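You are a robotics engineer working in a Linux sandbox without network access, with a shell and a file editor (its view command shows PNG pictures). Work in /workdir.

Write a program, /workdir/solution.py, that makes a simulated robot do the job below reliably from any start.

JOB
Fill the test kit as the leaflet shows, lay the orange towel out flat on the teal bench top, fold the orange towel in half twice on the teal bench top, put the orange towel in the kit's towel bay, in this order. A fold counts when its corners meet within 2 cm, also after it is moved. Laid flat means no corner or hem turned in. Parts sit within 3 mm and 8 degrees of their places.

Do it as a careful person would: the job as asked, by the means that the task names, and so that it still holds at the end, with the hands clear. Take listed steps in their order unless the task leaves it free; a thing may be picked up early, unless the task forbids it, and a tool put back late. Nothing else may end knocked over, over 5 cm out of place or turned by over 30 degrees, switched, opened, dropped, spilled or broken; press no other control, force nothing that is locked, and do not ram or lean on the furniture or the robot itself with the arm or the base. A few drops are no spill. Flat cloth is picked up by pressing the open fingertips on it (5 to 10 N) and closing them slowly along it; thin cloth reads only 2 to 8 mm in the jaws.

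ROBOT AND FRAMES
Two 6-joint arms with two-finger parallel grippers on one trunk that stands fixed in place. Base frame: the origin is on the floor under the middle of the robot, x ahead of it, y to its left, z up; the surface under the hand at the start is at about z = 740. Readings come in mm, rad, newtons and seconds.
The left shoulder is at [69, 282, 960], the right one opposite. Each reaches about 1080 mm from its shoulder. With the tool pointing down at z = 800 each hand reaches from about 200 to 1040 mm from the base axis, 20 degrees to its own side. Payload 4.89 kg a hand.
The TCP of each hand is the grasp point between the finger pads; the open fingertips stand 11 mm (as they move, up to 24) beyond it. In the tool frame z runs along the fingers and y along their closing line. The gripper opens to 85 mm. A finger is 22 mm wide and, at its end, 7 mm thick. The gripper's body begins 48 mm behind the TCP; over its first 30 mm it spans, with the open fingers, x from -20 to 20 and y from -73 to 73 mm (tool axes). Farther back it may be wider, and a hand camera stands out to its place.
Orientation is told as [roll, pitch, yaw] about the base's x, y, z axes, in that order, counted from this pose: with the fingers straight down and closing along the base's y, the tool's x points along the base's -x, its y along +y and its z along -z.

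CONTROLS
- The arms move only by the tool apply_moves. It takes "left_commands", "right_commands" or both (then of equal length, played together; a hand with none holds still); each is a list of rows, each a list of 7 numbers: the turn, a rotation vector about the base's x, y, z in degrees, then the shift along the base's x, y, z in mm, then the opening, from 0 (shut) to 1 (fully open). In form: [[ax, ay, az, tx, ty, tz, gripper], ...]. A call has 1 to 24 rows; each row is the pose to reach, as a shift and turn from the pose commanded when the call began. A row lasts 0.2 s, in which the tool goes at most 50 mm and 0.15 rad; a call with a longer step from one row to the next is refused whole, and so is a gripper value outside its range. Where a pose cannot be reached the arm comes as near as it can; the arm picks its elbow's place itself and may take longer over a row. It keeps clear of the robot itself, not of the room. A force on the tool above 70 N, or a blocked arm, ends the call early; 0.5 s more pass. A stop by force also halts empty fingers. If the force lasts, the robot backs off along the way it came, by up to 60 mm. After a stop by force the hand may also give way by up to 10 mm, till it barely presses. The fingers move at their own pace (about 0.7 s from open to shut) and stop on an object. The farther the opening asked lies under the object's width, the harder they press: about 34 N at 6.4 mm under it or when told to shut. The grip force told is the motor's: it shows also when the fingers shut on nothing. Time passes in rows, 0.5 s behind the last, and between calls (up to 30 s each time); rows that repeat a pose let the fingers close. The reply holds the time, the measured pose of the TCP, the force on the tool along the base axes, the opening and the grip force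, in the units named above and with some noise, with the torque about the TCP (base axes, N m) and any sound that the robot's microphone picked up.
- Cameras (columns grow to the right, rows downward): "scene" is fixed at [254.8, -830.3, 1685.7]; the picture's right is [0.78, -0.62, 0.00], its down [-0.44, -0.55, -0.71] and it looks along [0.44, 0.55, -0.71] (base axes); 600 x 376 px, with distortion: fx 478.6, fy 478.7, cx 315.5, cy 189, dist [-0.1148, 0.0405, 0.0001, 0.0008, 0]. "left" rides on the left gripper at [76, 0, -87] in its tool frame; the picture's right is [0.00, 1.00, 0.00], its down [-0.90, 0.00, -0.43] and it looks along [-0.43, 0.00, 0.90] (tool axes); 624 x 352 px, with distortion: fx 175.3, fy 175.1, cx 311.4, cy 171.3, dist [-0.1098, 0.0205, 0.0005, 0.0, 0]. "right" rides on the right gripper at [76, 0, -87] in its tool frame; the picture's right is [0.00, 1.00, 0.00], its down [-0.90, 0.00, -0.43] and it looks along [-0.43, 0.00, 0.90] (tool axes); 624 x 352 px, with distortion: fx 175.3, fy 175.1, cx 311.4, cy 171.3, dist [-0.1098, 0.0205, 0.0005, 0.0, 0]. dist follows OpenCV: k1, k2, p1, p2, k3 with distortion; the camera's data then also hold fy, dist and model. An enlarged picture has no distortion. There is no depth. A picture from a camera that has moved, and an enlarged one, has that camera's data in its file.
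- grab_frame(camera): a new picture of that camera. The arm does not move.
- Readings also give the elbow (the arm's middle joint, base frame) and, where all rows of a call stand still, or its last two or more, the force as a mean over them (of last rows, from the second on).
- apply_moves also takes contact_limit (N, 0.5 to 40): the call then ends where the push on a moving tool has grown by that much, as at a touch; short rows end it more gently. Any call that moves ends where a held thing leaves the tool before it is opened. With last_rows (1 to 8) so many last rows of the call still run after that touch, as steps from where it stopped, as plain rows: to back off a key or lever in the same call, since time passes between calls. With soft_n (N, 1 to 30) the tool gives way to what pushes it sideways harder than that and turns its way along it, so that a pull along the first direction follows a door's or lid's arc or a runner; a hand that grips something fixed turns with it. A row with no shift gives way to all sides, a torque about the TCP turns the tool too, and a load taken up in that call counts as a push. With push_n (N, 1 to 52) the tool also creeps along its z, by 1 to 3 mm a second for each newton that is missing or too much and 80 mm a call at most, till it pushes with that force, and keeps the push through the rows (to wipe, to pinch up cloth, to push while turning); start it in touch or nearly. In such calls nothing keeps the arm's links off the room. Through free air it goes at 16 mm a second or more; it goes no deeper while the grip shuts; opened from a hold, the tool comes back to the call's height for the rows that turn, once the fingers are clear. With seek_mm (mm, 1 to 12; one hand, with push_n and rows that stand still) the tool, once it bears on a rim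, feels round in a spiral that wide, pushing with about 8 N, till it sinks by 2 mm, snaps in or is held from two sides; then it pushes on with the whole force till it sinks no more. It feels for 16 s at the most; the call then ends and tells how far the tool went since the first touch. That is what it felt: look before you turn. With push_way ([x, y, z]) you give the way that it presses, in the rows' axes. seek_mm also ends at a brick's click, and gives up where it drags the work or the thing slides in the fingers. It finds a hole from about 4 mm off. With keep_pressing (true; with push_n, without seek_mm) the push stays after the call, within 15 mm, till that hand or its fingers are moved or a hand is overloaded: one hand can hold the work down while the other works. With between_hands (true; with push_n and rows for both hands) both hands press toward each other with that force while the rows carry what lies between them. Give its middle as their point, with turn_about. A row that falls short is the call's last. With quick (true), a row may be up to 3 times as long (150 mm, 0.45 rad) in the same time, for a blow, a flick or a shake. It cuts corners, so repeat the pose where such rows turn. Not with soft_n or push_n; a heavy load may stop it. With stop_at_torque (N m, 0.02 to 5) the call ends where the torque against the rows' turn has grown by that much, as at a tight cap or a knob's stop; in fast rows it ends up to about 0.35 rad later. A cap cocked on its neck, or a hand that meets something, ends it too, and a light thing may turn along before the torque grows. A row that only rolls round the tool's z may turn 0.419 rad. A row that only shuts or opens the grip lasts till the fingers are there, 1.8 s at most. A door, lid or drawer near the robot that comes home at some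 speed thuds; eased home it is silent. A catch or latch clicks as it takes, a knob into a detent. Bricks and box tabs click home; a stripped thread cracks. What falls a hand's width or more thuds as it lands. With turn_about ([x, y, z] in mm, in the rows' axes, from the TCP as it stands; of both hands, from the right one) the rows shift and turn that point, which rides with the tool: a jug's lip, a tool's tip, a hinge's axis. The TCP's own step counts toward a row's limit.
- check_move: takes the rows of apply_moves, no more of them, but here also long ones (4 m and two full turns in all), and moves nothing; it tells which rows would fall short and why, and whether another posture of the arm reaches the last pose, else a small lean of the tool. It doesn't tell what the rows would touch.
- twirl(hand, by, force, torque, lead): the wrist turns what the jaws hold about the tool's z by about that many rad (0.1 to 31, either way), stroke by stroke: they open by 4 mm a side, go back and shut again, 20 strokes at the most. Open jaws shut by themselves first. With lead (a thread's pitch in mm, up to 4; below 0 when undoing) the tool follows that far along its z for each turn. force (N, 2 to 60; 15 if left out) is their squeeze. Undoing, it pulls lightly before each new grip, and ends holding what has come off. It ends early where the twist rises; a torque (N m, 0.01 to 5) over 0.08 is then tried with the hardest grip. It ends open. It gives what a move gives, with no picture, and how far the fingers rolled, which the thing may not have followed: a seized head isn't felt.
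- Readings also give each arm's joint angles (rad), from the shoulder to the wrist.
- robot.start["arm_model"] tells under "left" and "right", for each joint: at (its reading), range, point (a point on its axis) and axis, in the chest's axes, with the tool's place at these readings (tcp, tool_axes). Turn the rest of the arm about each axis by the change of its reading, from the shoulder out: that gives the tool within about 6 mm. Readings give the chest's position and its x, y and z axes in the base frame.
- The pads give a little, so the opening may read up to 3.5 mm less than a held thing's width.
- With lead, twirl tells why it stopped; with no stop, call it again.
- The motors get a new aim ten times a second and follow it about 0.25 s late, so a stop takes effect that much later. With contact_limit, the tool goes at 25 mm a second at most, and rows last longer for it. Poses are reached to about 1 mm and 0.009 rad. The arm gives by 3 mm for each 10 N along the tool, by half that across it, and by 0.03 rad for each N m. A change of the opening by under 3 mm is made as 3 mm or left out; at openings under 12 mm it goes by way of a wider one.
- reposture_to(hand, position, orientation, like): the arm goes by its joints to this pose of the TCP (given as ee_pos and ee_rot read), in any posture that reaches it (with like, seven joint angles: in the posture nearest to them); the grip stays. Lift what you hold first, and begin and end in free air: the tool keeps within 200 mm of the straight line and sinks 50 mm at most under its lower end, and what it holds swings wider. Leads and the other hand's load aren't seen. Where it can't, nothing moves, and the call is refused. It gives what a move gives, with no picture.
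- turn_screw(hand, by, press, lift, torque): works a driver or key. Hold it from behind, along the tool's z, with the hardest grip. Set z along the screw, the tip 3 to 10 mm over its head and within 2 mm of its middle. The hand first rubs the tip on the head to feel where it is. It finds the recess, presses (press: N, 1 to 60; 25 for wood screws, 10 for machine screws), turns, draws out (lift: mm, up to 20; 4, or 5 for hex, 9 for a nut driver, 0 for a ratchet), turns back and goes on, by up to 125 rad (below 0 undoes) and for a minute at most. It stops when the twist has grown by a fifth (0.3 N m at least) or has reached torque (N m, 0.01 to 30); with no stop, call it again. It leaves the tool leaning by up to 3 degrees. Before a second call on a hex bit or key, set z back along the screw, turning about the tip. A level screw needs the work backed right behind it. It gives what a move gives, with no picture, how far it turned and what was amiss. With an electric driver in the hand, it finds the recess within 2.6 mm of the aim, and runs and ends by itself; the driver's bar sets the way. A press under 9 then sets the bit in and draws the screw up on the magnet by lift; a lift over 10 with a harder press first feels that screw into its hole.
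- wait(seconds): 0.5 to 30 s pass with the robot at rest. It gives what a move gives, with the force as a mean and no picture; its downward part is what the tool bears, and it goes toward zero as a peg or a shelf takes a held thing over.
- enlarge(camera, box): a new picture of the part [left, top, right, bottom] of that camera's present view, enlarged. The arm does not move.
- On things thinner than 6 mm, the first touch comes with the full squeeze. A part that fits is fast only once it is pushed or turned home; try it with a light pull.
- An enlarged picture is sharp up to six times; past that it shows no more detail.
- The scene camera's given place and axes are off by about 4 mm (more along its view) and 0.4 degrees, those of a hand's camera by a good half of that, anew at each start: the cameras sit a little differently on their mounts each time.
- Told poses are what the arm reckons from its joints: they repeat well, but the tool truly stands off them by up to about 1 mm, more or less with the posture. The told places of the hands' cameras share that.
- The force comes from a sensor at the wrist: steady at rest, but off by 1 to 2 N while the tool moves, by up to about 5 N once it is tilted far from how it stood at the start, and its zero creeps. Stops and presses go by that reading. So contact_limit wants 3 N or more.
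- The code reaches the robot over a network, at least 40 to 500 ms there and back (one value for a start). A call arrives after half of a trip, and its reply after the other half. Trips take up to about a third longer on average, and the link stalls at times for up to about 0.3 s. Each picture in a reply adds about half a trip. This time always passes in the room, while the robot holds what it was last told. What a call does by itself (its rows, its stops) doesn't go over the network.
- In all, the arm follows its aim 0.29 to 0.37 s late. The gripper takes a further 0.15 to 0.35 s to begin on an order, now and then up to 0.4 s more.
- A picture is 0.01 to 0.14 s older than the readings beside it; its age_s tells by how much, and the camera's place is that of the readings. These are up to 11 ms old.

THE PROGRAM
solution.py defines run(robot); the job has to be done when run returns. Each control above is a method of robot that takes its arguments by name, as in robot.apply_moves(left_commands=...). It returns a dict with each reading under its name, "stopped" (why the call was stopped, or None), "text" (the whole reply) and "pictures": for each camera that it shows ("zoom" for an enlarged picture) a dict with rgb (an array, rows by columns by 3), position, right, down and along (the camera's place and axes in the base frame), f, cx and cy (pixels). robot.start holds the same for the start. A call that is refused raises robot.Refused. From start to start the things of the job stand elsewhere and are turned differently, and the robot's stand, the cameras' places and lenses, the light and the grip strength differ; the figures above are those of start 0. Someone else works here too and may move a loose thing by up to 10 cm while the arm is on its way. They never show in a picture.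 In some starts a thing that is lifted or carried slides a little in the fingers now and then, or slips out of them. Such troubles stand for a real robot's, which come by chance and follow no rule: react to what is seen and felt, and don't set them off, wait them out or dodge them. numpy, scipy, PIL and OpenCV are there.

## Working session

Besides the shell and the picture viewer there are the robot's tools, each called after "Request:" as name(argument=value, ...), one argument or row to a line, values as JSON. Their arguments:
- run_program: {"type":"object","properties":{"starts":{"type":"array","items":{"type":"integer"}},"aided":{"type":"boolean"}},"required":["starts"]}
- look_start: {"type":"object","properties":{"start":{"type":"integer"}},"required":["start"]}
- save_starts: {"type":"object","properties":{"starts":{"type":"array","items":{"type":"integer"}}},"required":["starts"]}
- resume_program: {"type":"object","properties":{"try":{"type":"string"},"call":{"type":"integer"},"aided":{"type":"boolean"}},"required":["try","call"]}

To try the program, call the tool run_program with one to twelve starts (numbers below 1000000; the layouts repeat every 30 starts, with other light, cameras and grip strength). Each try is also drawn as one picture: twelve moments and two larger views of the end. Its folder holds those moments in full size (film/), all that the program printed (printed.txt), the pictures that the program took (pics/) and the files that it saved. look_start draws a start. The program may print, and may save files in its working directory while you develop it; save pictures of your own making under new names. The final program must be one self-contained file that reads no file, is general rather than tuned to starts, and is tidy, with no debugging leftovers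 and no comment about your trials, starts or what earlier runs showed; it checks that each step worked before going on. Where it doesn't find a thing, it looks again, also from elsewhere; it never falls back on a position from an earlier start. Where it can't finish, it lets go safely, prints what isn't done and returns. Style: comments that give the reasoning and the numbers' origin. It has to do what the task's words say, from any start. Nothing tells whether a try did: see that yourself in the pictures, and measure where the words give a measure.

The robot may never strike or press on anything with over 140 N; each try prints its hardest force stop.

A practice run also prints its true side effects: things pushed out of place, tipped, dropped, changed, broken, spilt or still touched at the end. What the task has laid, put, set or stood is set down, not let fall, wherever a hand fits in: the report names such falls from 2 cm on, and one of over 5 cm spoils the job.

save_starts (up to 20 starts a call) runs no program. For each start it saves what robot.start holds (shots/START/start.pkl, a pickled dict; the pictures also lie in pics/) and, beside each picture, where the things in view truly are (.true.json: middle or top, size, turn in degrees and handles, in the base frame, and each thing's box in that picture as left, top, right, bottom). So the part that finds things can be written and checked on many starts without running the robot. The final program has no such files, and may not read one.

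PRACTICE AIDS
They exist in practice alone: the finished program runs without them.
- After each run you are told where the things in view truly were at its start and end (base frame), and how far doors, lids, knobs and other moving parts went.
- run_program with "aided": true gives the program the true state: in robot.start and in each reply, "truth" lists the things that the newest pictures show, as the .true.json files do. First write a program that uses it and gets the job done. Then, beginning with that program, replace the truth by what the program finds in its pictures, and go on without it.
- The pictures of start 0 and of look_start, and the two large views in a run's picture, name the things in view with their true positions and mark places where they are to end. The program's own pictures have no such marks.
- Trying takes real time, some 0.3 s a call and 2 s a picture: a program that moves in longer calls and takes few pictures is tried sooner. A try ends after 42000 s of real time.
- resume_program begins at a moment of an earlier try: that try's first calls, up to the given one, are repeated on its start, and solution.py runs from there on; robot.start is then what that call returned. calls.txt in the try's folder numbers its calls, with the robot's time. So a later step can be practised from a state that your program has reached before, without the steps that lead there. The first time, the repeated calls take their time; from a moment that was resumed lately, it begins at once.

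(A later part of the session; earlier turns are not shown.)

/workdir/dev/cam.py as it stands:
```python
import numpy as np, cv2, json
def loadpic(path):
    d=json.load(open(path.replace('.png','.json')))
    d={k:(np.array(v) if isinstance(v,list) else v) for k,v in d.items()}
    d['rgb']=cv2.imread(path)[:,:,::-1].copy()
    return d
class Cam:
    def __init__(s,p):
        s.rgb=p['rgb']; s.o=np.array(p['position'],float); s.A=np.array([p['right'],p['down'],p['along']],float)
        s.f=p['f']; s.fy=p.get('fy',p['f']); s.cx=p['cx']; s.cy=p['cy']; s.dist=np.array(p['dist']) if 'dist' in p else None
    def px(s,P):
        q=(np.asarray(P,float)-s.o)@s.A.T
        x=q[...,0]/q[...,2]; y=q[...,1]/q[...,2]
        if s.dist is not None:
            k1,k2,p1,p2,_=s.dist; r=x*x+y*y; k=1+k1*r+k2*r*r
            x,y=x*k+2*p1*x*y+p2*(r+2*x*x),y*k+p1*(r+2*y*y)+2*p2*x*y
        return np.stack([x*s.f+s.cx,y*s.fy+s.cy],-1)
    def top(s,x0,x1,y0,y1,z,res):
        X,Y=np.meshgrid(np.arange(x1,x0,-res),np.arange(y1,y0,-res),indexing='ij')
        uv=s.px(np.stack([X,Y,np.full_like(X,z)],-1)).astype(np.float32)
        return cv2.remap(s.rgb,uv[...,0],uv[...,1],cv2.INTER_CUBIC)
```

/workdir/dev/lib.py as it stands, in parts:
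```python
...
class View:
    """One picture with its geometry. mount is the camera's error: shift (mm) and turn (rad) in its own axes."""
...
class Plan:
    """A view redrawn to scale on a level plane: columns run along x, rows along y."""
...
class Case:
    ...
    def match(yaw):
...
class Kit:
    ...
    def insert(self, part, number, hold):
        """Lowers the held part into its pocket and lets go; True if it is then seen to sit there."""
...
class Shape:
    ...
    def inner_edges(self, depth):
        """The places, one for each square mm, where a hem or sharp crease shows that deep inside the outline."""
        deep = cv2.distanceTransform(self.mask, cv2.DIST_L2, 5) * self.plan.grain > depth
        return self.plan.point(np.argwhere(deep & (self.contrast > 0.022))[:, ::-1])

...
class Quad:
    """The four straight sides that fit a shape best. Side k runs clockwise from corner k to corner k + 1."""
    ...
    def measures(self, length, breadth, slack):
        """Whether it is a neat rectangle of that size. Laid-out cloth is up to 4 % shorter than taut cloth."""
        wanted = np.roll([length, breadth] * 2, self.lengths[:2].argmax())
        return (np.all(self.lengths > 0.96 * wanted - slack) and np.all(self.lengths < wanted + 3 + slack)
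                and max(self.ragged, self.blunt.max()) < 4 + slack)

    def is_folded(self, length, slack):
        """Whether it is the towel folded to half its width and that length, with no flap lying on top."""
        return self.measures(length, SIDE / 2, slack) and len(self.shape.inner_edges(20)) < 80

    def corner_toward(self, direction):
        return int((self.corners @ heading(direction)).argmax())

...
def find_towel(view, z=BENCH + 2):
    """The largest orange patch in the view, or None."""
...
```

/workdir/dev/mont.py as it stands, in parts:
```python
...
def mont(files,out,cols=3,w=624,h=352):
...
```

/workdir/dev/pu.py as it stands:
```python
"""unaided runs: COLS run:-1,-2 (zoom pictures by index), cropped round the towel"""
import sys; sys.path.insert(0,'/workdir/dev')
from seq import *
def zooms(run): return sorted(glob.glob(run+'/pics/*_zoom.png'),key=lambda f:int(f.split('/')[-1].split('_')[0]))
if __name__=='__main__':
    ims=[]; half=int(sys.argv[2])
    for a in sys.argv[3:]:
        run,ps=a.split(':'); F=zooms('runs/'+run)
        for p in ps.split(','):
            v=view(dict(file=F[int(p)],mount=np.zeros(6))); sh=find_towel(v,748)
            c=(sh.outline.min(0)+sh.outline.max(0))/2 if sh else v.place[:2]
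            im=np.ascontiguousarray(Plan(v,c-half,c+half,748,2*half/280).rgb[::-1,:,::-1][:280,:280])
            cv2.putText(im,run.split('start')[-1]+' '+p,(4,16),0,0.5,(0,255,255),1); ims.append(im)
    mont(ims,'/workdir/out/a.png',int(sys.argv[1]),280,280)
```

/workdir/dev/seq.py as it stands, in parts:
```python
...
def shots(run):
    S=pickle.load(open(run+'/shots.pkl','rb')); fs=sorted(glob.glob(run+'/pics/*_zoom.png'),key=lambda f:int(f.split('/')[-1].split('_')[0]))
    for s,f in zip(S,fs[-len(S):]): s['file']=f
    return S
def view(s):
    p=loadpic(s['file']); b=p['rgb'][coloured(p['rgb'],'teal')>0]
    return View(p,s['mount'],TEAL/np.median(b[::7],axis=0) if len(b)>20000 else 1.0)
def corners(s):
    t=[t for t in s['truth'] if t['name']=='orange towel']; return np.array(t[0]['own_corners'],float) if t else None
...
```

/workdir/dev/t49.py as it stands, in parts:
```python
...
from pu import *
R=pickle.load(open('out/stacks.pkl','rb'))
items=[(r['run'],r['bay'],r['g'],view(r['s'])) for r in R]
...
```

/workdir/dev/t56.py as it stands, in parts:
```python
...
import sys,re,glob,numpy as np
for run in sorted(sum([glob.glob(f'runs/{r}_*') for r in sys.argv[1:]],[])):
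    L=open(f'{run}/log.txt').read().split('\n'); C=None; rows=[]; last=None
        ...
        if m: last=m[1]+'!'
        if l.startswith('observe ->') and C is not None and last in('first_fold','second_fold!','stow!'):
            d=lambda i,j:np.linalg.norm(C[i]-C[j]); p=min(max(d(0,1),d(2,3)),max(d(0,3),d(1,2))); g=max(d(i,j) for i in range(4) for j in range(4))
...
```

```bash
cd /workdir; cat > dev/gaps.py <<'EOF'
import sys,numpy as np,json
for l in sys.stdin:
    if not l.strip(): continue
    n,c=l.split(' ',1); C=np.array(json.loads(c)); print(n,round(max(np.linalg.norm(a-b) for a in C for b in C),1),end='; ')
print()
EOF
python3 dev/gaps.py <<'EOF'
224 [[604.0, -223.0, 751.0], [600.0, -228.0, 747.0], [604.0, -228.0, 745.0], [602.0, -229.0, 754.0]]
225 [[600.0, -368.0, 749.0], [601.0, -369.0, 747.0], [603.0, -366.0, 745.0], [601.0, -377.0, 751.0]]
226 [[548.0, -317.0, 754.0], [550.0, -315.0, 748.0], [551.0, -314.0, 745.0], [544.0, -328.0, 753.0]]
227 [[600.0, -223.0, 747.0], [602.0, -228.0, 745.0], [599.0, -230.0, 752.0], [599.0, -227.0, 748.0]]
228 [[499.0, -316.0, 755.0], [499.0, -316.0, 753.0], [502.0, -318.0, 745.0], [501.0, -324.0, 754.0]]
229 [[554.0, -270.0, 756.0], [551.0, -267.0, 746.0], [554.0, -269.0, 745.0], [551.0, -278.0, 760.0]]
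230 [[552.0, -228.0, 747.0], [555.0, -233.0, 745.0], [555.0, -232.0, 750.0], [556.0, -229.0, 748.0]]
231 [[602.0, -216.0, 747.0], [599.0, -224.0, 746.0], [609.0, -218.0, 745.0], [602.0, -228.0, 752.0]]
232 [[552.0, 348.0, 744.0], [552.0, 362.0, 752.0], [555.0, 355.0, 746.0], [555.0, 358.0, 747.0]]
233 [[596.0, -318.0, 747.0], [598.0, -322.0, 745.0], [602.0, -327.0, 750.0], [600.0, -319.0, 748.0]]
234 [[501.0, -322.0, 745.0], [496.0, -329.0, 745.0], [499.0, -328.0, 749.0], [500.0, -323.0, 747.0]]
235 [[504.0, -269.0, 745.0], [501.0, -276.0, 753.0], [502.0, -266.0, 753.0], [500.0, -268.0, 748.0]]
EOF
ls runs/042_start232 ; ls runs/042_start232/pics/*zoom.png | wc -l; cat dev/seq.py | head -30; for s in 224 226 228 229 230 232; do ls runs/042_start$s/pics/*zoom.png | wc -l; done
```

```text
224 9.3; 225 12.7; 226 17.6; 227 8.7; 228 10.9; 229 17.8; 230 6.2; 231 14.1; 232 16.1; 233 11.2; 234 8.6; 235 11.0; 
calls.txt
film
film.png
pics
printed.txt
solution.py
114
import sys,glob,pickle,re; sys.path.insert(0,'/workdir/dev')
from cam import loadpic; from lib import *; from mont import mont
def shots(run):
    S=pickle.load(open(run+'/shots.pkl','rb')); fs=sorted(glob.glob(run+'/pics/*_zoom.png'),key=lambda f:int(f.split('/')[-1].split('_')[0]))
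    for s,f in zip(S,fs[-len(S):]): s['file']=f
    return S
def view(s):
    p=loadpic(s['file']); b=p['rgb'][coloured(p['rgb'],'teal')>0]
    return View(p,s['mount'],TEAL/np.median(b[::7],axis=0) if len(b)>20000 else 1.0)
def corners(s):
    t=[t for t in s['truth'] if t['name']=='orange towel']; return np.array(t[0]['own_corners'],float) if t else None
def pinches(run):
    out={}; n=0
    for l in open(run+'/log.txt'):
        m=re.match(r'\s+#\d+ pic(\d+)',l)
        if m: n=int(m[1])
        m=re.match(r'pinch \(?(\{.*?\})',l)
        if m: out.setdefault(n,[]).append(eval(m[1]))
    return out
def tile(s,P=(),half=240,size=300,label=''):
    v=view(s); C=corners(s); sh=find_towel(v)
    c=(sh.outline.min(0)+sh.outline.max(0))/2 if sh else v.place[:2]
    pl=Plan(v,c-half,c+half,742,2*half/size); im=np.ascontiguousarray(pl.rgb[::-1,:,::-1])
    px=lambda p:(int(pl.cell(p)[0]),int(im.shape[0]-1-pl.cell(p)[1]))
    if C is not None:
        for k,p in enumerate(C): cv2.circle(im,px(p),2,(255,0,0),-1); cv2.putText(im,str(k),px(p),0,0.45,(255,255,255),1)
    for d in P:
        for h,p in d.items(): cv2.circle(im,px(np.array(p)),5,(0,255,255) if h=='left' else (0,255,0),1)
    cv2.putText(im,label,(2,12),0,0.4,(0,255,255),1)
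    return im
54
55
64
90
62
114
```

```bash
cd /workdir; cat > dev/t57.py <<'EOF'
"""unaided runs: every wide look after the kit, with the program's own verdicts"""
import sys; sys.path.insert(0,'/workdir/dev')
from pu import *
run='runs/'+sys.argv[1]; ims=[]; first=int(sys.argv[2]) if len(sys.argv)>2 else 28
for n,f in enumerate(zooms(run)):
    if n<first: continue
    v=view(dict(file=f,mount=np.zeros(6)))
    if v.place[2]<1100: 
        print(n,'low',v.place.round()) if len(sys.argv)>3 else None; continue
    sh=find_towel(v)
    if sh is None: continue
    inbay=sh.middle[1]<-200 and sh.share<.35
    if inbay: sh=find_towel(v,753)
    q=Quad(sh); e=sh.inner_edges(13)
    st=[int((np.linalg.norm(e-q.corners[q.corner_toward(d)],axis=1)<55).sum()) for d in (-45,135)]
    print(n,f.split('/')[-1][:4],round(sh.share,2),sh.middle.round(),*((q.lengths.round(),q.blunt.round(),'rag',round(q.ragged,1),'flap',len(sh.inner_edges(20)),'stag',st) if sh.share<.56 or sh.share>.9 else ()))
    c=(sh.outline.min(0)+sh.outline.max(0))/2; half=max(np.ptp(sh.outline,axis=0).max()/2+15,110)
    im=np.ascontiguousarray(Plan(v,c-half,c+half,748,2*half/190).rgb[::-1,:,::-1][:190,:190])
    cv2.putText(im,str(n),(4,16),0,0.5,(0,255,255),1); ims.append(im)
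mont(ims,'/workdir/out/a.png',9,190,190)
EOF
python3 dev/t57.py 042_start232 28
```

```text
35 164_ 0.35 [543. 265.] [127. 316. 281. 125.] [  7.   1. 103.   3.] rag 37.0 flap 5615 stag [182, 388]
39 173_ 0.34 [544. 274.] [125. 296. 251. 135.] [ 6.  8. 81.  2.] rag 31.6 flap 5999 stag [94, 581]
40 187_ 0.56 [545. -60.] [182. 271. 179. 285.] [15.  1. 13.  4.] rag 18.1 flap 3530 stag [466, 0]
41 201_ 0.93 [538. 169.] [286. 288. 294. 292.] [18.  2.  3. 11.] rag 9.3 flap 0 stag [0, 30]
42 213_ 0.94 [534. 169.] [289. 287. 291. 295.] [2. 1. 2. 1.] rag 4.6 flap 0 stag [0, 0]
47 234_ 0.5 [484. 324.] [147. 298. 148. 299.] [1. 1. 6. 1.] rag 2.7 flap 0 stag [0, 0]
48 243_ 0.49 [485. 506.] [300. 146. 292. 148.] [2. 4. 1. 0.] rag 3.7 flap 0 stag [0, 0]
50 257_ 0.25 [481. 423.] [150. 148. 149. 150.] [3. 4. 3. 4.] rag 1.6 flap 2 stag [0, 0]
52 268_ 0.25 [481. 579.] [150. 150. 149. 152.] [5. 2. 3. 4.] rag 3.3 flap 0 stag [0, 0]
53 283_ 0.25 [ 617. -299.] [149. 150. 152. 150.] [3. 4. 5. 4.] rag 1.8 flap 0 stag [0, 48]
55 288_ 0.25 [ 617. -299.] [149. 149. 151. 150.] [2. 3. 5. 4.] rag 1.8 flap 0 stag [0, 46]
56 301_ 0.3 [545. 253.] [159. 118. 293. 179.] [11.  0. 33. 59.] rag 43.4 flap 1625 stag [0, 0]
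57 314_ 0.42 [542. 219.] [266.  64. 201. 310.] [41.  1. 11.  4.] rag 51.9 flap 2956 stag [337, 13]
58 327_ 0.45 [543. -79.] [274.  31. 322. 275.] [ 6. 20.  2. 57.] rag 37.3 flap 1098 stag [0, 0]
59 340_ 0.41 [532. -73.] [282. 178. 269.  93.] [ 5. 48.  4.  3.] rag 46.2 flap 1341 stag [0, 0]
60 353_ 0.49 [520. -84.] [286. 240. 301.  80.] [ 3. 63. 14.  5.] rag 70.7 flap 2633 stag [0, 0]
61 366_ 0.92 [547. -32.] [290. 275. 293. 292.] [9. 5. 4. 6.] rag 7.6 flap 0 stag [0, 0]
62 377_ 0.95 [529. -11.] [289. 287. 294. 297.] [3. 4. 5. 3.] rag 4.2 flap 0 stag [0, 0]
67 396_ 0.49 [472. 327.] [307. 152. 301. 141.] [8. 9. 1. 8.] rag 6.7 flap 0 stag [0, 0]
68 404_ 0.49 [465. 500.] [144. 295. 151. 307.] [9. 5. 8. 1.] rag 5.7 flap 0 stag [4, 0]
70 418_ 0.26 [465. 414.] [155. 159. 145. 154.] [ 2.  2. 11.  8.] rag 4.5 flap 929 stag [37, 3]
71 420_ 0.26 [466. 414.] [154. 159. 146. 153.] [ 2.  1. 11.  9.] rag 4.2 flap 716 stag [23, 0]
72 428_ 0.26 [466. 414.] [154. 160. 146. 154.] [ 2.  2. 12.  9.] rag 4.2 flap 695 stag [17, 0]
73 437_ 0.26 [466. 414.] [155. 159. 146. 153.] [ 2.  2. 11.  9.] rag 3.9 flap 737 stag [24, 0]
74 452_ 0.25 [558. -83.] [151. 140. 168. 148.] [ 7.  2.  4. 16.] rag 12.0 flap 745 stag [9, 136]
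75 465_ 0.28 [506. -94.] [203. 162. 215. 131.] [ 2. 19. 30. 45.] rag 30.7 flap 2442 stag [83, 0]
76 478_ 0.35 [563. -91.] [179. 252.  93. 322.] [69.  2. 17. 32.] rag 46.7 flap 3396 stag [438, 0]
77 491_ 0.67 [516. 221.]
78 503_ 0.95 [539. -24.] [296. 294. 286. 290.] [5. 6. 2. 2.] rag 6.2 flap 0 stag [0, 0]
79 509_ 0.94 [540. -24.] [295. 293. 285. 290.] [6. 3. 2. 3.] rag 6.5 flap 0 stag [0, 0]
81 521_ 0.95 [541. -23.] [297. 292. 285. 292.] [8. 3. 2. 2.] rag 5.0 flap 0 stag [0, 0]
86 540_ 0.5 [481. 326.] [297. 149. 298. 148.] [4. 3. 1. 0.] rag 2.9 flap 0 stag [0, 0]
87 548_ 0.5 [480. 506.] [298. 149. 296. 148.] [4. 2. 2. 1.] rag 2.9 flap 0 stag [0, 0]
89 562_ 0.26 [480. 429.] [154. 155. 150. 148.] [1. 7. 3. 2.] rag 1.9 flap 0 stag [0, 0]
91 572_ 0.26 [482. 578.] [154. 150. 150. 152.] [7. 2. 2. 3.] rag 2.7 flap 0 stag [0, 0]
92 586_ 0.26 [ 619. -306.] [154. 149. 152. 152.] [5. 4. 3. 3.] rag 3.4 flap 0 stag [0, 44]
94 591_ 0.26 [ 619. -306.] [150. 151. 151. 154.] [4. 3. 2. 5.] rag 4.2 flap 0 stag [0, 47]
95 603_ 0.21 [536. 257.] [149. 172. 128. 137.] [17. 12. 22.  5.] rag 10.1 flap 776 stag [3, 56]
96 614_ 0.51 [560.  64.] [257. 297. 106. 506.] [142.   0.   4.  56.] rag 82.5 flap 605 stag [0, 0]
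97 627_ 0.87 [491. 182.]
98 640_ 0.94 [551. -28.] [295. 293. 290. 290.] [28.  5.  1.  2.] rag 28.7 flap 0 stag [0, 0]
99 646_ 0.95 [575.  -3.] [290. 293. 293. 293.] [24.  4.  2.  2.] rag 26.9 flap 0 stag [0, 0]
100 658_ 0.75 [528. -28.]
101 660_ 0.75 [528. -28.]
102 673_ 0.91 [538. 163.] [261. 294. 298. 294.] [1. 5. 5. 6.] rag 2.8 flap 452 stag [0, 0]
103 685_ 0.96 [532. 167.] [296. 293. 291. 294.] [2. 3. 0. 4.] rag 4.9 flap 0 stag [0, 0]
107 702_ 0.97 [538. 159.] [294. 295. 294. 292.] [3. 2. 2. 4.] rag 3.0 flap 0 stag [0, 0]
110 716_ 0.5 [478. 325.] [151. 304. 147. 298.] [ 1.  5.  5. 13.] rag 9.4 flap 0 stag [0, 0]
111 724_ 0.49 [484. 503.] [298. 146. 289. 153.] [ 5.  4. 13.  1.] rag 9.0 flap 0 stag [0, 0]
113 738_ 0.26 [484. 424.] [151. 157. 147. 149.] [3. 3. 6. 3.] rag 2.4 flap 0 stag [49, 0]
```

View /workdir/out/a.png

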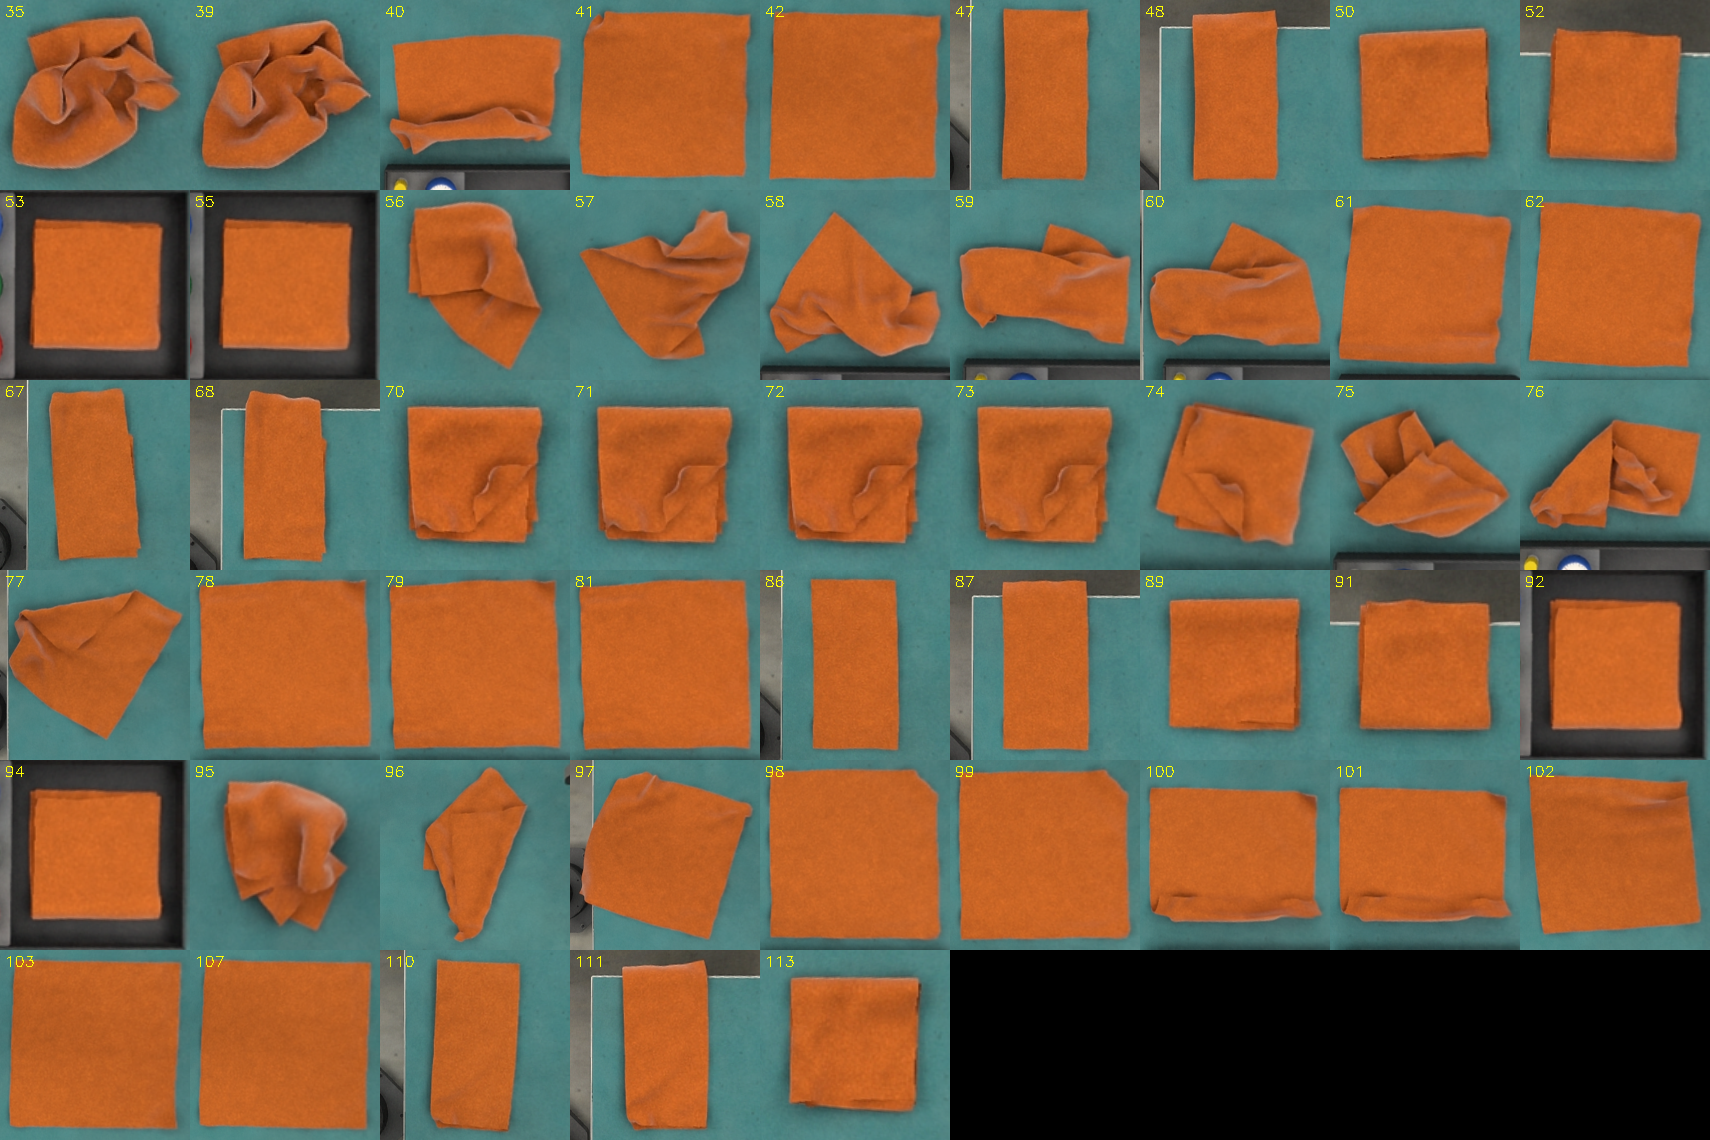

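```bash
cd /workdir; python3 dev/t57.py 042_start229 28 | grep -E " 0\.(2[4-7]|49|5|9[0-9]) "; python3 dev/t57.py 042_start228 28 | grep -E " 0\.(2[4-7]|49|5|9[0-9]) "; cat dev/t53.py | head -30; ls runs | cut -d_ -f1 | uniq | tr '\n' ' '; for r in 027 029 030 031 033 035 041; do ls runs/${r}_*/pics/*zoom.png 2>/dev/null | wc -l; done
```

```text
59 295_ 0.95 [516. 148.] [294. 287. 290. 296.] [9. 2. 2. 5.] rag 5.0 flap 3 stag [0, 0]
60 306_ 0.96 [511. 143.] [296. 289. 291. 296.] [6. 2. 2. 3.] rag 4.3 flap 0 stag [0, 0]
65 327_ 0.49 [464. 334.] [298. 144. 299. 150.] [19.  2.  1.  7.] rag 17.4 flap 1409 stag [0, 448]
66 329_ 0.49 [465. 334.] [298. 144. 299. 149.] [18.  2.  1.  8.] rag 16.6 flap 1346 stag [0, 406]
76 458_ 0.96 [532. -36.] [295. 289. 294. 297.] [1. 6. 3. 4.] rag 2.6 flap 0 stag [0, 0]
77 465_ 0.96 [532. -36.] [294. 288. 294. 297.] [1. 5. 3. 4.] rag 3.3 flap 0 stag [0, 0]
82 484_ 0.5 [480. 324.] [147. 296. 149. 300.] [0. 5. 5. 1.] rag 1.7 flap 0 stag [0, 0]
83 492_ 0.49 [483. 452.] [291. 149. 297. 148.] [7. 5. 2. 0.] rag 2.6 flap 0 stag [0, 0]
85 506_ 0.25 [486. 371.] [148. 147. 149. 151.] [3. 3. 2. 3.] rag 1.3 flap 10 stag [0, 0]
87 516_ 0.25 [485. 530.] [149. 149. 149. 149.] [4. 1. 3. 3.] rag 2.6 flap 0 stag [0, 0]
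88 530_ 0.26 [ 620. -342.] [150. 153. 150. 150.] [3. 5. 4. 3.] rag 2.2 flap 0 stag [0, 2]
40 216_ 0.93 [483. -44.] [292. 283. 285. 296.] [6. 4. 2. 7.] rag 3.5 flap 0 stag [0, 0]
41 227_ 0.94 [461. -13.] [289. 287. 290. 291.] [2. 2. 3. 2.] rag 3.0 flap 0 stag [0, 0]
46 247_ 0.5 [418. 303.] [149. 303. 147. 301.] [ 2.  6.  2. 16.] rag 12.6 flap 0 stag [0, 0]
51 303_ 0.94 [492. -50.] [291. 290. 292. 287.] [2. 3. 0. 4.] rag 2.3 flap 0 stag [0, 0]
56 322_ 0.5 [436. 305.] [300. 150. 297. 149.] [4. 4. 1. 1.] rag 3.1 flap 0 stag [0, 0]
57 331_ 0.49 [436. 403.] [292. 149. 293. 150.] [4. 4. 0. 2.] rag 3.8 flap 0 stag [0, 0]
59 344_ 0.25 [435. 322.] [155. 150. 148. 150.] [4. 5. 1. 3.] rag 1.5 flap 0 stag [0, 0]
61 355_ 0.26 [436. 484.] [151. 148. 150. 154.] [5. 1. 3. 3.] rag 2.8 flap 0 stag [0, 0]
62 369_ 0.26 [ 568. -389.] [148. 152. 154. 150.] [2. 5. 5. 5.] rag 2.7 flap 0 stag [0, 0]
"""contrast-enhanced pictures just before each first fold"""
import sys; sys.path.insert(0,'/workdir/dev')
from seq import *
ims=[]
for a in sys.argv[2:]:
    run,*ps=a.split(':'); run='runs/'+run; S=shots(run); n=0; idx=[]
    for l in open(run+'/log.txt'):
        m=re.match(r'\s+#\d+ pic(\d+)',l)
        if m: n=int(m[1])
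        if re.match(r'first_fold \(',l): idx.append(n)
    for i in (map(int,ps[0].split(',')) if ps else idx):
        v=view(S[i]); sh=find_towel(v); c=sh.middle; pl=Plan(v,c-170,c+170,742,1.0)
        g=cv2.GaussianBlur(pl.rgb.sum(-1).astype(np.float32),(0,0),1.5); m=np.median(g[100:240,100:240])
        im=cv2.cvtColor(np.clip(128+(g/m-1)*600,0,255).astype(np.uint8)[::-1].copy(),cv2.COLOR_GRAY2BGR)
        for k,p in enumerate(corners(S[i])): cv2.putText(im,f'{k}z{p[2]-741:.0f}',(int(np.clip(pl.cell(p)[0]-10,0,300)),int(np.clip(340-pl.cell(p)[1],12,335))),0,0.45,(0,0,255),1)
        cv2.putText(im,run.split('start')[-1]+f' p{i}',(120,12),0,0.45,(0,255,255),1); ims.append(im)
mont(ims,'/workdir/out/a.png',int(sys.argv[1]),340,340)
004 005 006 007 008 009 010 011 012 013 014 015 016 017 018 019 020 021 022 023 024 025 026 027 028 029 030 031 032 033 034 035 036 037 038 039 040 041 042 0
616
677
613
736
878
25
```

```bash
cd /workdir; grep -l "033" dev/t4*.py dev/t5*.py; grep -h "033" dev/t4*.py | cut -c1-300; cat > dev/t58.py <<'EOF'
"""dataset of stacks with their true corners"""
import sys; sys.path.insert(0,'/workdir/dev')
from pu import *
D=[]
def add(name,v,C,stage,gap=None):
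    sh=find_towel(v,753 if stage=='bay' else 742)
    if sh is None or not .2<sh.share<.3: return
    if gap is None: gap=max(np.linalg.norm(a-b) for a in C for b in C)
    D.append(dict(name=name,view=v,C=C,stage=stage,gap=gap))
for run in sorted(sum([glob.glob(f'runs/{r}_*') for r in ('029','030','031','035','041')],[])):
    S=shots(run); last=None; n=0
    for l in open(run+'/log.txt'):
        m=re.match(r'\s+#\d+ pic(\d+)',l)
        if m: n=int(m[1])
        m=re.match(r'(second_fold|stow) -> True',l)
        if m: last=m[1]
        if l.startswith('observe ->') and last:
            if corners(S[n]) is not None: add(run[5:].replace('start','')+f'p{n}',view(S[n]),corners(S[n]),'bay' if last=='stow' else 'f2')
            last=None
G={224:9.3,225:12.7,226:17.6,227:8.7,228:10.9,229:17.8,230:6.2,231:14.1,232:16.1,233:11.2,234:8.6,235:11.0}
for s,g in G.items():
    F=zooms(f'runs/042_start{s}'); f=F[-1] if s==232 else F[-2]
    add(f'042_{s}',view(dict(file=f,mount=np.zeros(6))),None,'f2' if s==232 else 'bay',g)
for s,g in {202:20.5,205:50,207:20.5,211:50}.items():
    add(f'033_{s}',view(dict(file=zooms(f'runs/033_start{s}')[-2],mount=np.zeros(6))),None,'bay',g)
for p in (53,92): add(f'042_232p{p}',view(dict(file=zooms('runs/042_start232')[p],mount=np.zeros(6))),None,'bay',-1)
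pickle.dump([{**d,'view':d['view'].__dict__} for d in D],open('out/stacks.pkl','wb')); print(len(D))
EOF
python3 dev/t58.py; cat > dev/t59.py <<'EOF'
import sys; sys.path.insert(0,'/workdir/dev')
from pu import *
def load():
    D=pickle.load(open('/workdir/out/stacks.pkl','rb'))
    for d in D:
        v=View.__new__(View); v.__dict__=d['view']; d['view']=v
        d['sh']=find_towel(v,753 if d['stage']=='bay' else 742); d['q']=Quad(d['sh']); d['k']=d['q'].corner_toward(135 if d['stage']=='bay' else -45)
    return sorted(D,key=lambda d:(d['stage'],d['gap']))
if __name__=='__main__':
    for d in load():
        q,sh,k=d['q'],d['sh'],d['k']
        st=[int((np.linalg.norm(sh.inner_edges(t)-q.corners[k],axis=1)<55).sum()) for t in (10,13,15,17,19)]
        if d['gap']>15 or st[1] or d['gap']<0 or not q.is_folded(150,8): print(d['stage'],d['name'],'gap',round(d['gap'],1),st,'flap',len(sh.inner_edges(20)),'blunt',q.blunt[k].round(1),q.blunt.max().round(1),'rag',round(q.ragged,1),q.lengths.round(),'' if q.measures(150,150,8) else 'NOTSQ')
EOF
python3 dev/t59.py
```

```text
dev/t43.py
dev/t48.py
dev/t49.py
for run,ps in (('033_start205',(-10,-9,-8,-7)),('033_start211',(-10,-9,-8,-7))):
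for run in sorted(glob.glob('runs/033_*')):
for run in sorted(glob.glob('runs/033_*')):
135
bay 042_232p53 gap -1 [157, 48, 0, 0, 0] flap 0 blunt 3.2 4.7 rag 1.8 [149. 150. 152. 150.] 
bay 042_232p92 gap -1 [194, 44, 0, 0, 0] flap 0 blunt 5.0 5.0 rag 3.4 [154. 149. 152. 152.] 
bay 035_219p88 gap 12.2 [43, 17, 0, 0, 0] flap 0 blunt 3.8 4.3 rag 1.7 [149. 150. 152. 149.] 
bay 031_122p68 gap 12.4 [121, 16, 0, 0, 0] flap 0 blunt 4.5 5.2 rag 2.2 [148. 149. 153. 154.] 
bay 035_213p56 gap 12.7 [8, 6, 0, 0, 0] flap 0 blunt 3.2 4.2 rag 3.2 [150. 153. 150. 149.] 
bay 035_214p56 gap 13.0 [80, 59, 5, 0, 0] flap 0 blunt 5.1 5.1 rag 1.7 [151. 149. 152. 151.] 
bay 035_220p54 gap 13.4 [71, 5, 0, 0, 0] flap 0 blunt 6.2 6.2 rag 2.8 [148. 151. 156. 156.] 
bay 035_219p49 gap 13.5 [114, 17, 0, 0, 0] flap 0 blunt 5.5 5.5 rag 1.2 [149. 152. 153. 150.] 
bay 029_137p45 gap 14.0 [40, 4, 0, 0, 0] flap 0 blunt 7.7 7.7 rag 3.9 [153. 153. 157. 152.] 
bay 042_231 gap 14.1 [26, 12, 0, 0, 0] flap 0 blunt 5.3 6.1 rag 2.1 [151. 155. 150. 144.] 
bay 035_213p71 gap 15.5 [0, 0, 0, 0, 0] flap 0 blunt 0.9 4.2 rag 3.0 [151. 153. 150. 149.] 
bay 029_143p56 gap 16.2 [0, 0, 0, 0, 0] flap 0 blunt 5.2 5.2 rag 3.9 [152. 153. 159. 149.] 
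bay 030_168p48 gap 16.8 [0, 0, 0, 0, 0] flap 0 blunt 5.4 5.4 rag 1.3 [154. 149. 153. 150.] 
bay 035_222p84 gap 16.9 [69, 0, 0, 0, 0] flap 0 blunt 6.3 6.3 rag 3.2 [151. 150. 160. 151.] 
bay 031_62p58 gap 17.1 [6, 3, 0, 0, 0] flap 0 blunt 2.6 5.4 rag 1.4 [149. 149. 153. 149.] 
bay 042_226 gap 17.6 [0, 0, 0, 0, 0] flap 0 blunt 6.9 6.9 rag 1.3 [151. 147. 153. 151.] 
bay 030_171p46 gap 17.7 [39, 39, 35, 7, 0] flap 0 blunt 6.7 6.7 rag 1.6 [148. 145. 152. 151.] 
bay 042_229 gap 17.8 [81, 2, 0, 0, 0] flap 0 blunt 3.1 5.3 rag 2.2 [150. 153. 150. 150.] 
bay 033_202 gap 20.5 [156, 93, 28, 3, 0] flap 0 blunt 4.1 6.5 rag 2.1 [154. 152. 149. 152.] 
bay 033_207 gap 20.5 [0, 0, 0, 0, 0] flap 1757 blunt 3.1 8.0 rag 2.1 [151. 153. 154. 152.] 
bay 035_216p70 gap 21.2 [155, 143, 128, 83, 29] flap 9 blunt 5.1 5.9 rag 5.0 [149. 147. 155. 153.] 
bay 035_214p73 gap 22.3 [0, 0, 0, 0, 0] flap 0 blunt 8.9 8.9 rag 2.3 [157. 151. 154. 156.] 
bay 041_216p16 gap 26.3 [172, 65, 14, 0, 0] flap 0 blunt 8.3 8.3 rag 2.8 [155. 150. 155. 150.] 
bay 035_216p94 gap 26.7 [5, 0, 0, 0, 0] flap 0 blunt 5.9 5.9 rag 2.7 [147. 152. 153. 153.] 
bay 035_222p69 gap 26.9 [66, 22, 3, 0, 0] flap 0 blunt 3.4 3.9 rag 3.0 [150. 150. 151. 150.] 
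bay 029_147p45 gap 28.0 [0, 0, 0, 0, 0] flap 0 blunt 4.6 5.4 rag 3.2 [157. 153. 146. 150.] 
bay 035_223p73 gap 30.1 [0, 0, 0, 0, 0] flap 0 blunt 4.5 7.0 rag 2.4 [152. 148. 156. 157.] 
bay 035_219p70 gap 30.8 [116, 51, 12, 1, 0] flap 0 blunt 2.5 3.8 rag 1.6 [146. 147. 152. 150.] 
bay 033_205 gap 50 [536, 438, 374, 302, 223] flap 189 blunt 4.4 5.6 rag 1.3 [148. 150. 150. 152.] 
bay 033_211 gap 50 [515, 448, 395, 340, 280] flap 257 blunt 2.7 4.5 rag 1.2 [147. 150. 152. 151.] 
f2 035_212p44 gap 11.4 [58, 5, 0, 0, 0] flap 0 blunt 5.1 5.1 rag 1.8 [153. 151. 150. 150.] 
f2 029_124p45 gap 15.8 [0, 0, 0, 0, 0] flap 18 blunt 4.1 5.5 rag 3.2 [150. 142. 147. 152.] 
f2 042_232 gap 16.1 [77, 49, 12, 0, 0] flap 0 blunt 6.3 6.3 rag 2.4 [151. 157. 147. 149.] 
f2 035_213p68 gap 16.2 [0, 0, 0, 0, 0] flap 0 blunt 3.4 3.4 rag 3.8 [152. 150. 153. 151.] 
f2 030_171p43 gap 17.1 [0, 0, 0, 0, 0] flap 0 blunt 7.5 7.5 rag 3.4 [155. 148. 144. 150.] 
f2 029_143p52 gap 17.6 [0, 0, 0, 0, 0] flap 0 blunt 4.6 4.6 rag 1.6 [152. 146. 150. 149.] 
f2 035_216p67 gap 17.8 [14, 0, 0, 0, 0] flap 0 blunt 4.7 6.1 rag 2.4 [152. 148. 151. 151.] 
f2 029_137p42 gap 19.3 [43, 0, 0, 0, 0] flap 0 blunt 8.2 8.2 rag 4.1 [153. 148. 147. 149.] 
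f2 041_216p13 gap 20.5 [44, 0, 0, 0, 0] flap 0 blunt 9.9 9.9 rag 7.2 [154. 154. 149. 146.] 
f2 035_223p70 gap 21.0 [5, 0, 0, 0, 0] flap 0 blunt 6.6 7.0 rag 2.0 [157. 144. 147. 152.] 
f2 029_147p42 gap 21.3 [0, 0, 0, 0, 0] flap 0 blunt 5.0 5.0 rag 2.3 [150. 153. 148. 151.] 
f2 035_219p67 gap 26.9 [75, 0, 0, 0, 0] flap 0 blunt 3.2 4.0 rag 1.7 [155. 148. 150. 150.] 
f2 035_214p70 gap 27.2 [0, 0, 0, 0, 0] flap 0 blunt 4.3 4.3 rag 2.7 [153. 147. 148. 153.] 
f2 035_222p66 gap 28.5 [13, 0, 0, 0, 0] flap 0 blunt 1.4 3.1 rag 1.4 [148. 147. 148. 150.] 
f2 029_161p47 gap 28.7 [0, 0, 0, 0, 0] flap 1384 blunt 9.8 9.8 rag 7.1 [158. 146. 134. 146.] NOTSQ
f2 035_216p91 gap 28.7 [0, 0, 0, 0, 0] flap 0 blunt 6.3 6.3 rag 3.4 [153. 148. 151. 153.] 
f2 035_222p81 gap 31.8 [0, 0, 0, 0, 0] flap 0 blunt 7.2 7.2 rag 2.4 [154. 148. 150. 149.] 
f2 035_216p58 gap 47.6 [378, 339, 302, 249, 192] flap 170 blunt 5.5 5.5 rag 2.3 [154. 149. 147. 150.] 
f2 035_221p48 gap 68.6 [218, 214, 208, 200, 177] flap 906 blunt 8.2 8.2 rag 3.8 [149. 153. 149. 151.] 
```

```bash
cd /workdir; cat > dev/t60.py <<'EOF'
"""layer offsets in the bay, and the best shift of the upper pair"""
import pickle,numpy as np
np.set_printoptions(suppress=True,linewidth=200)
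D=[(d['name'],d['C']) for d in pickle.load(open('/workdir/out/stacks.pkl','rb')) if d['stage']=='bay' and d['C'] is not None and d['name'][:3] not in('029',)]
U={224:[[604,-223,751],[600,-228,747],[604,-228,745],[602,-229,754]],225:[[600,-368,749],[601,-369,747],[603,-366,745],[601,-377,751]],226:[[548,-317,754],[550,-315,748],[551,-314,745],[544,-328,753]],227:[[600,-223,747],[602,-228,745],[599,-230,752],[599,-227,748]],228:[[499,-316,755],[499,-316,753],[502,-318,745],[501,-324,754]],229:[[554,-270,756],[551,-267,746],[554,-269,745],[551,-278,760]],230:[[552,-228,747],[555,-233,745],[555,-232,750],[556,-229,748]],231:[[602,-216,747],[599,-224,746],[609,-218,745],[602,-228,752]],233:[[596,-318,747],[598,-322,745],[602,-327,750],[600,-319,748]],234:[[501,-322,745],[496,-329,745],[499,-328,749],[500,-323,747]],235:[[504,-269,745],[501,-276,753],[502,-266,753],[500,-268,748]]}
D+=[(f'042_{k}',np.array(v,float)) for k,v in U.items()]
L=[]
for n,C in D:
    t=(C[:,2]-0.15*C[:,1]).argmax(); b=min(((t+1)%4,(t-1)%4),key=lambda i:C[i,2]); order=[b,(t+2)%4,(b+2)%4,t]
    L.append(C[order]-C[b]); g=max(np.linalg.norm(a-c) for a in C for c in C)
    if g>15: print(n,round(g),L[-1][1:].astype(int).tolist())
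L=np.array(L); print(len(L)); print('median',np.median(L,0)[1:].tolist()); print('sd',L.std(0)[1:].round(1).tolist())
for dy in (-2,0,2,3,4,6):
    row=[]
    for dx in (-2,0,2,4):
        M=L.copy(); M[:,2:,:2]+=(dx,dy); g=np.linalg.norm(M[:,:,None]-M[:,None],axis=-1).max((1,2))
        row.append(f'{g.mean():.1f}/{(1/(1+np.exp((20-g)/2))).sum():.1f}')
    print('dy',dy,*row)
EOF
python3 dev/t60.py
```

```text
030_168p48 17 [[-5, -1, 2], [-8, -2, 3], [-11, -12, 4]]
030_171p46 18 [[-4, -9, 3], [0, 0, 4], [-5, -15, 8]]
031_62p58 17 [[-3, -5, 6], [-7, -2, 8], [-7, -14, 7]]
035_213p71 16 [[-4, 3, 2], [-3, 1, 3], [0, -4, 15]]
035_214p73 22 [[3, 16, 15], [-4, 9, 17], [-7, 7, 20]]
035_216p70 21 [[-6, -2, 0], [-8, -7, 0], [-4, -17, 12]]
035_216p94 27 [[0, 2, 2], [19, -15, 3], [2, -5, 21]]
035_219p70 31 [[-3, 0, 2], [-5, 0, 4], [8, -22, 20]]
035_222p69 27 [[-4, 1, 7], [-3, 3, 8], [6, -17, 20]]
035_222p84 17 [[-2, 4, 1], [1, 9, 1], [4, 0, 15]]
035_223p73 30 [[-17, -4, 1], [-15, 0, 3], [-19, -23, 4]]
041_216p16 26 [[-7, -2, 3], [-7, -1, 5], [-12, -15, 18]]
042_226 18 [[-1, -1, 3], [-3, -3, 9], [-7, -14, 8]]
042_229 18 [[-3, 2, 1], [0, -1, 11], [-3, -9, 15]]
53
median [[-3.0, 1.0, 2.0], [-2.0, 2.0, 3.0], [-2.0, -5.0, 7.0]]
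sd [[3.6, 3.9, 2.4], [4.8, 4.4, 3.1], [5.3, 6.5, 4.5]]
dy -2 14.6/10.5 14.4/9.7 14.5/9.5 15.0/9.9
dy 0 13.8/8.9 13.4/8.2 13.5/8.0 14.0/8.3
dy 2 13.3/7.9 13.0/7.4 13.1/7.3 13.6/7.5
dy 3 13.4/7.6 13.1/7.2 13.1/7.1 13.5/7.3
dy 4 13.5/7.5 13.2/7.1 13.3/7.0 13.6/7.2
dy 6 14.2/7.6 13.9/7.3 13.9/7.2 14.2/7.6
```

```bash
cd /workdir; python3 dev/t57.py 042_start229 44 >/dev/null; cp out/a.png out/b.png; python3 dev/t57.py 042_start228 34 > /dev/null; cp out/a.png out/c.png; python3 dev/t57.py 042_start226 34 | cut -c1-110; python3 - <<'EOF'
import cv2,numpy as np
ims=[cv2.imread(f'/workdir/out/{n}.png') for n in 'bca']; cv2.imwrite('/workdir/out/a.png',np.vstack(ims))
EOF
```

```text
36 163_ 0.41 [507. 193.] [233. 115. 232. 213.] [15.  1.  4. 28.] rag 23.1 flap 4362 stag [204, 0]
37 177_ 0.79 [511. 150.]
38 191_ 0.87 [531. -44.]
39 205_ 0.92 [526. 146.] [275. 292. 300. 284.] [11.  2.  6.  9.] rag 8.8 flap 0 stag [0, 0]
40 221_ 0.92 [505. 171.] [291. 300. 292. 273.] [1. 5. 8. 6.] rag 5.8 flap 0 stag [0, 0]
41 234_ 0.93 [536. -38.] [293. 286. 286. 289.] [ 3. 10.  3.  5.] rag 5.5 flap 0 stag [0, 0]
42 245_ 0.94 [557. -20.] [291. 288. 289. 291.] [2. 1. 3. 3.] rag 2.8 flap 0 stag [0, 0]
47 265_ 0.5 [488. 304.] [302. 150. 295. 147.] [3. 7. 0. 2.] rag 2.3 flap 0 stag [0, 0]
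48 274_ 0.49 [493. 400.] [286. 149. 297. 148.] [1. 6. 1. 3.] rag 3.0 flap 0 stag [0, 0]
50 288_ 0.26 [499. 323.] [155. 150. 147. 150.] [2. 5. 2. 3.] rag 1.1 flap 0 stag [0, 0]
52 299_ 0.26 [499. 481.] [151. 150. 150. 156.] [5. 1. 3. 2.] rag 3.1 flap 0 stag [0, 0]
53 313_ 0.25 [ 617. -392.] [151. 147. 153. 151.] [7. 2. 4. 2.] rag 1.3 flap 0 stag [0, 0]
```

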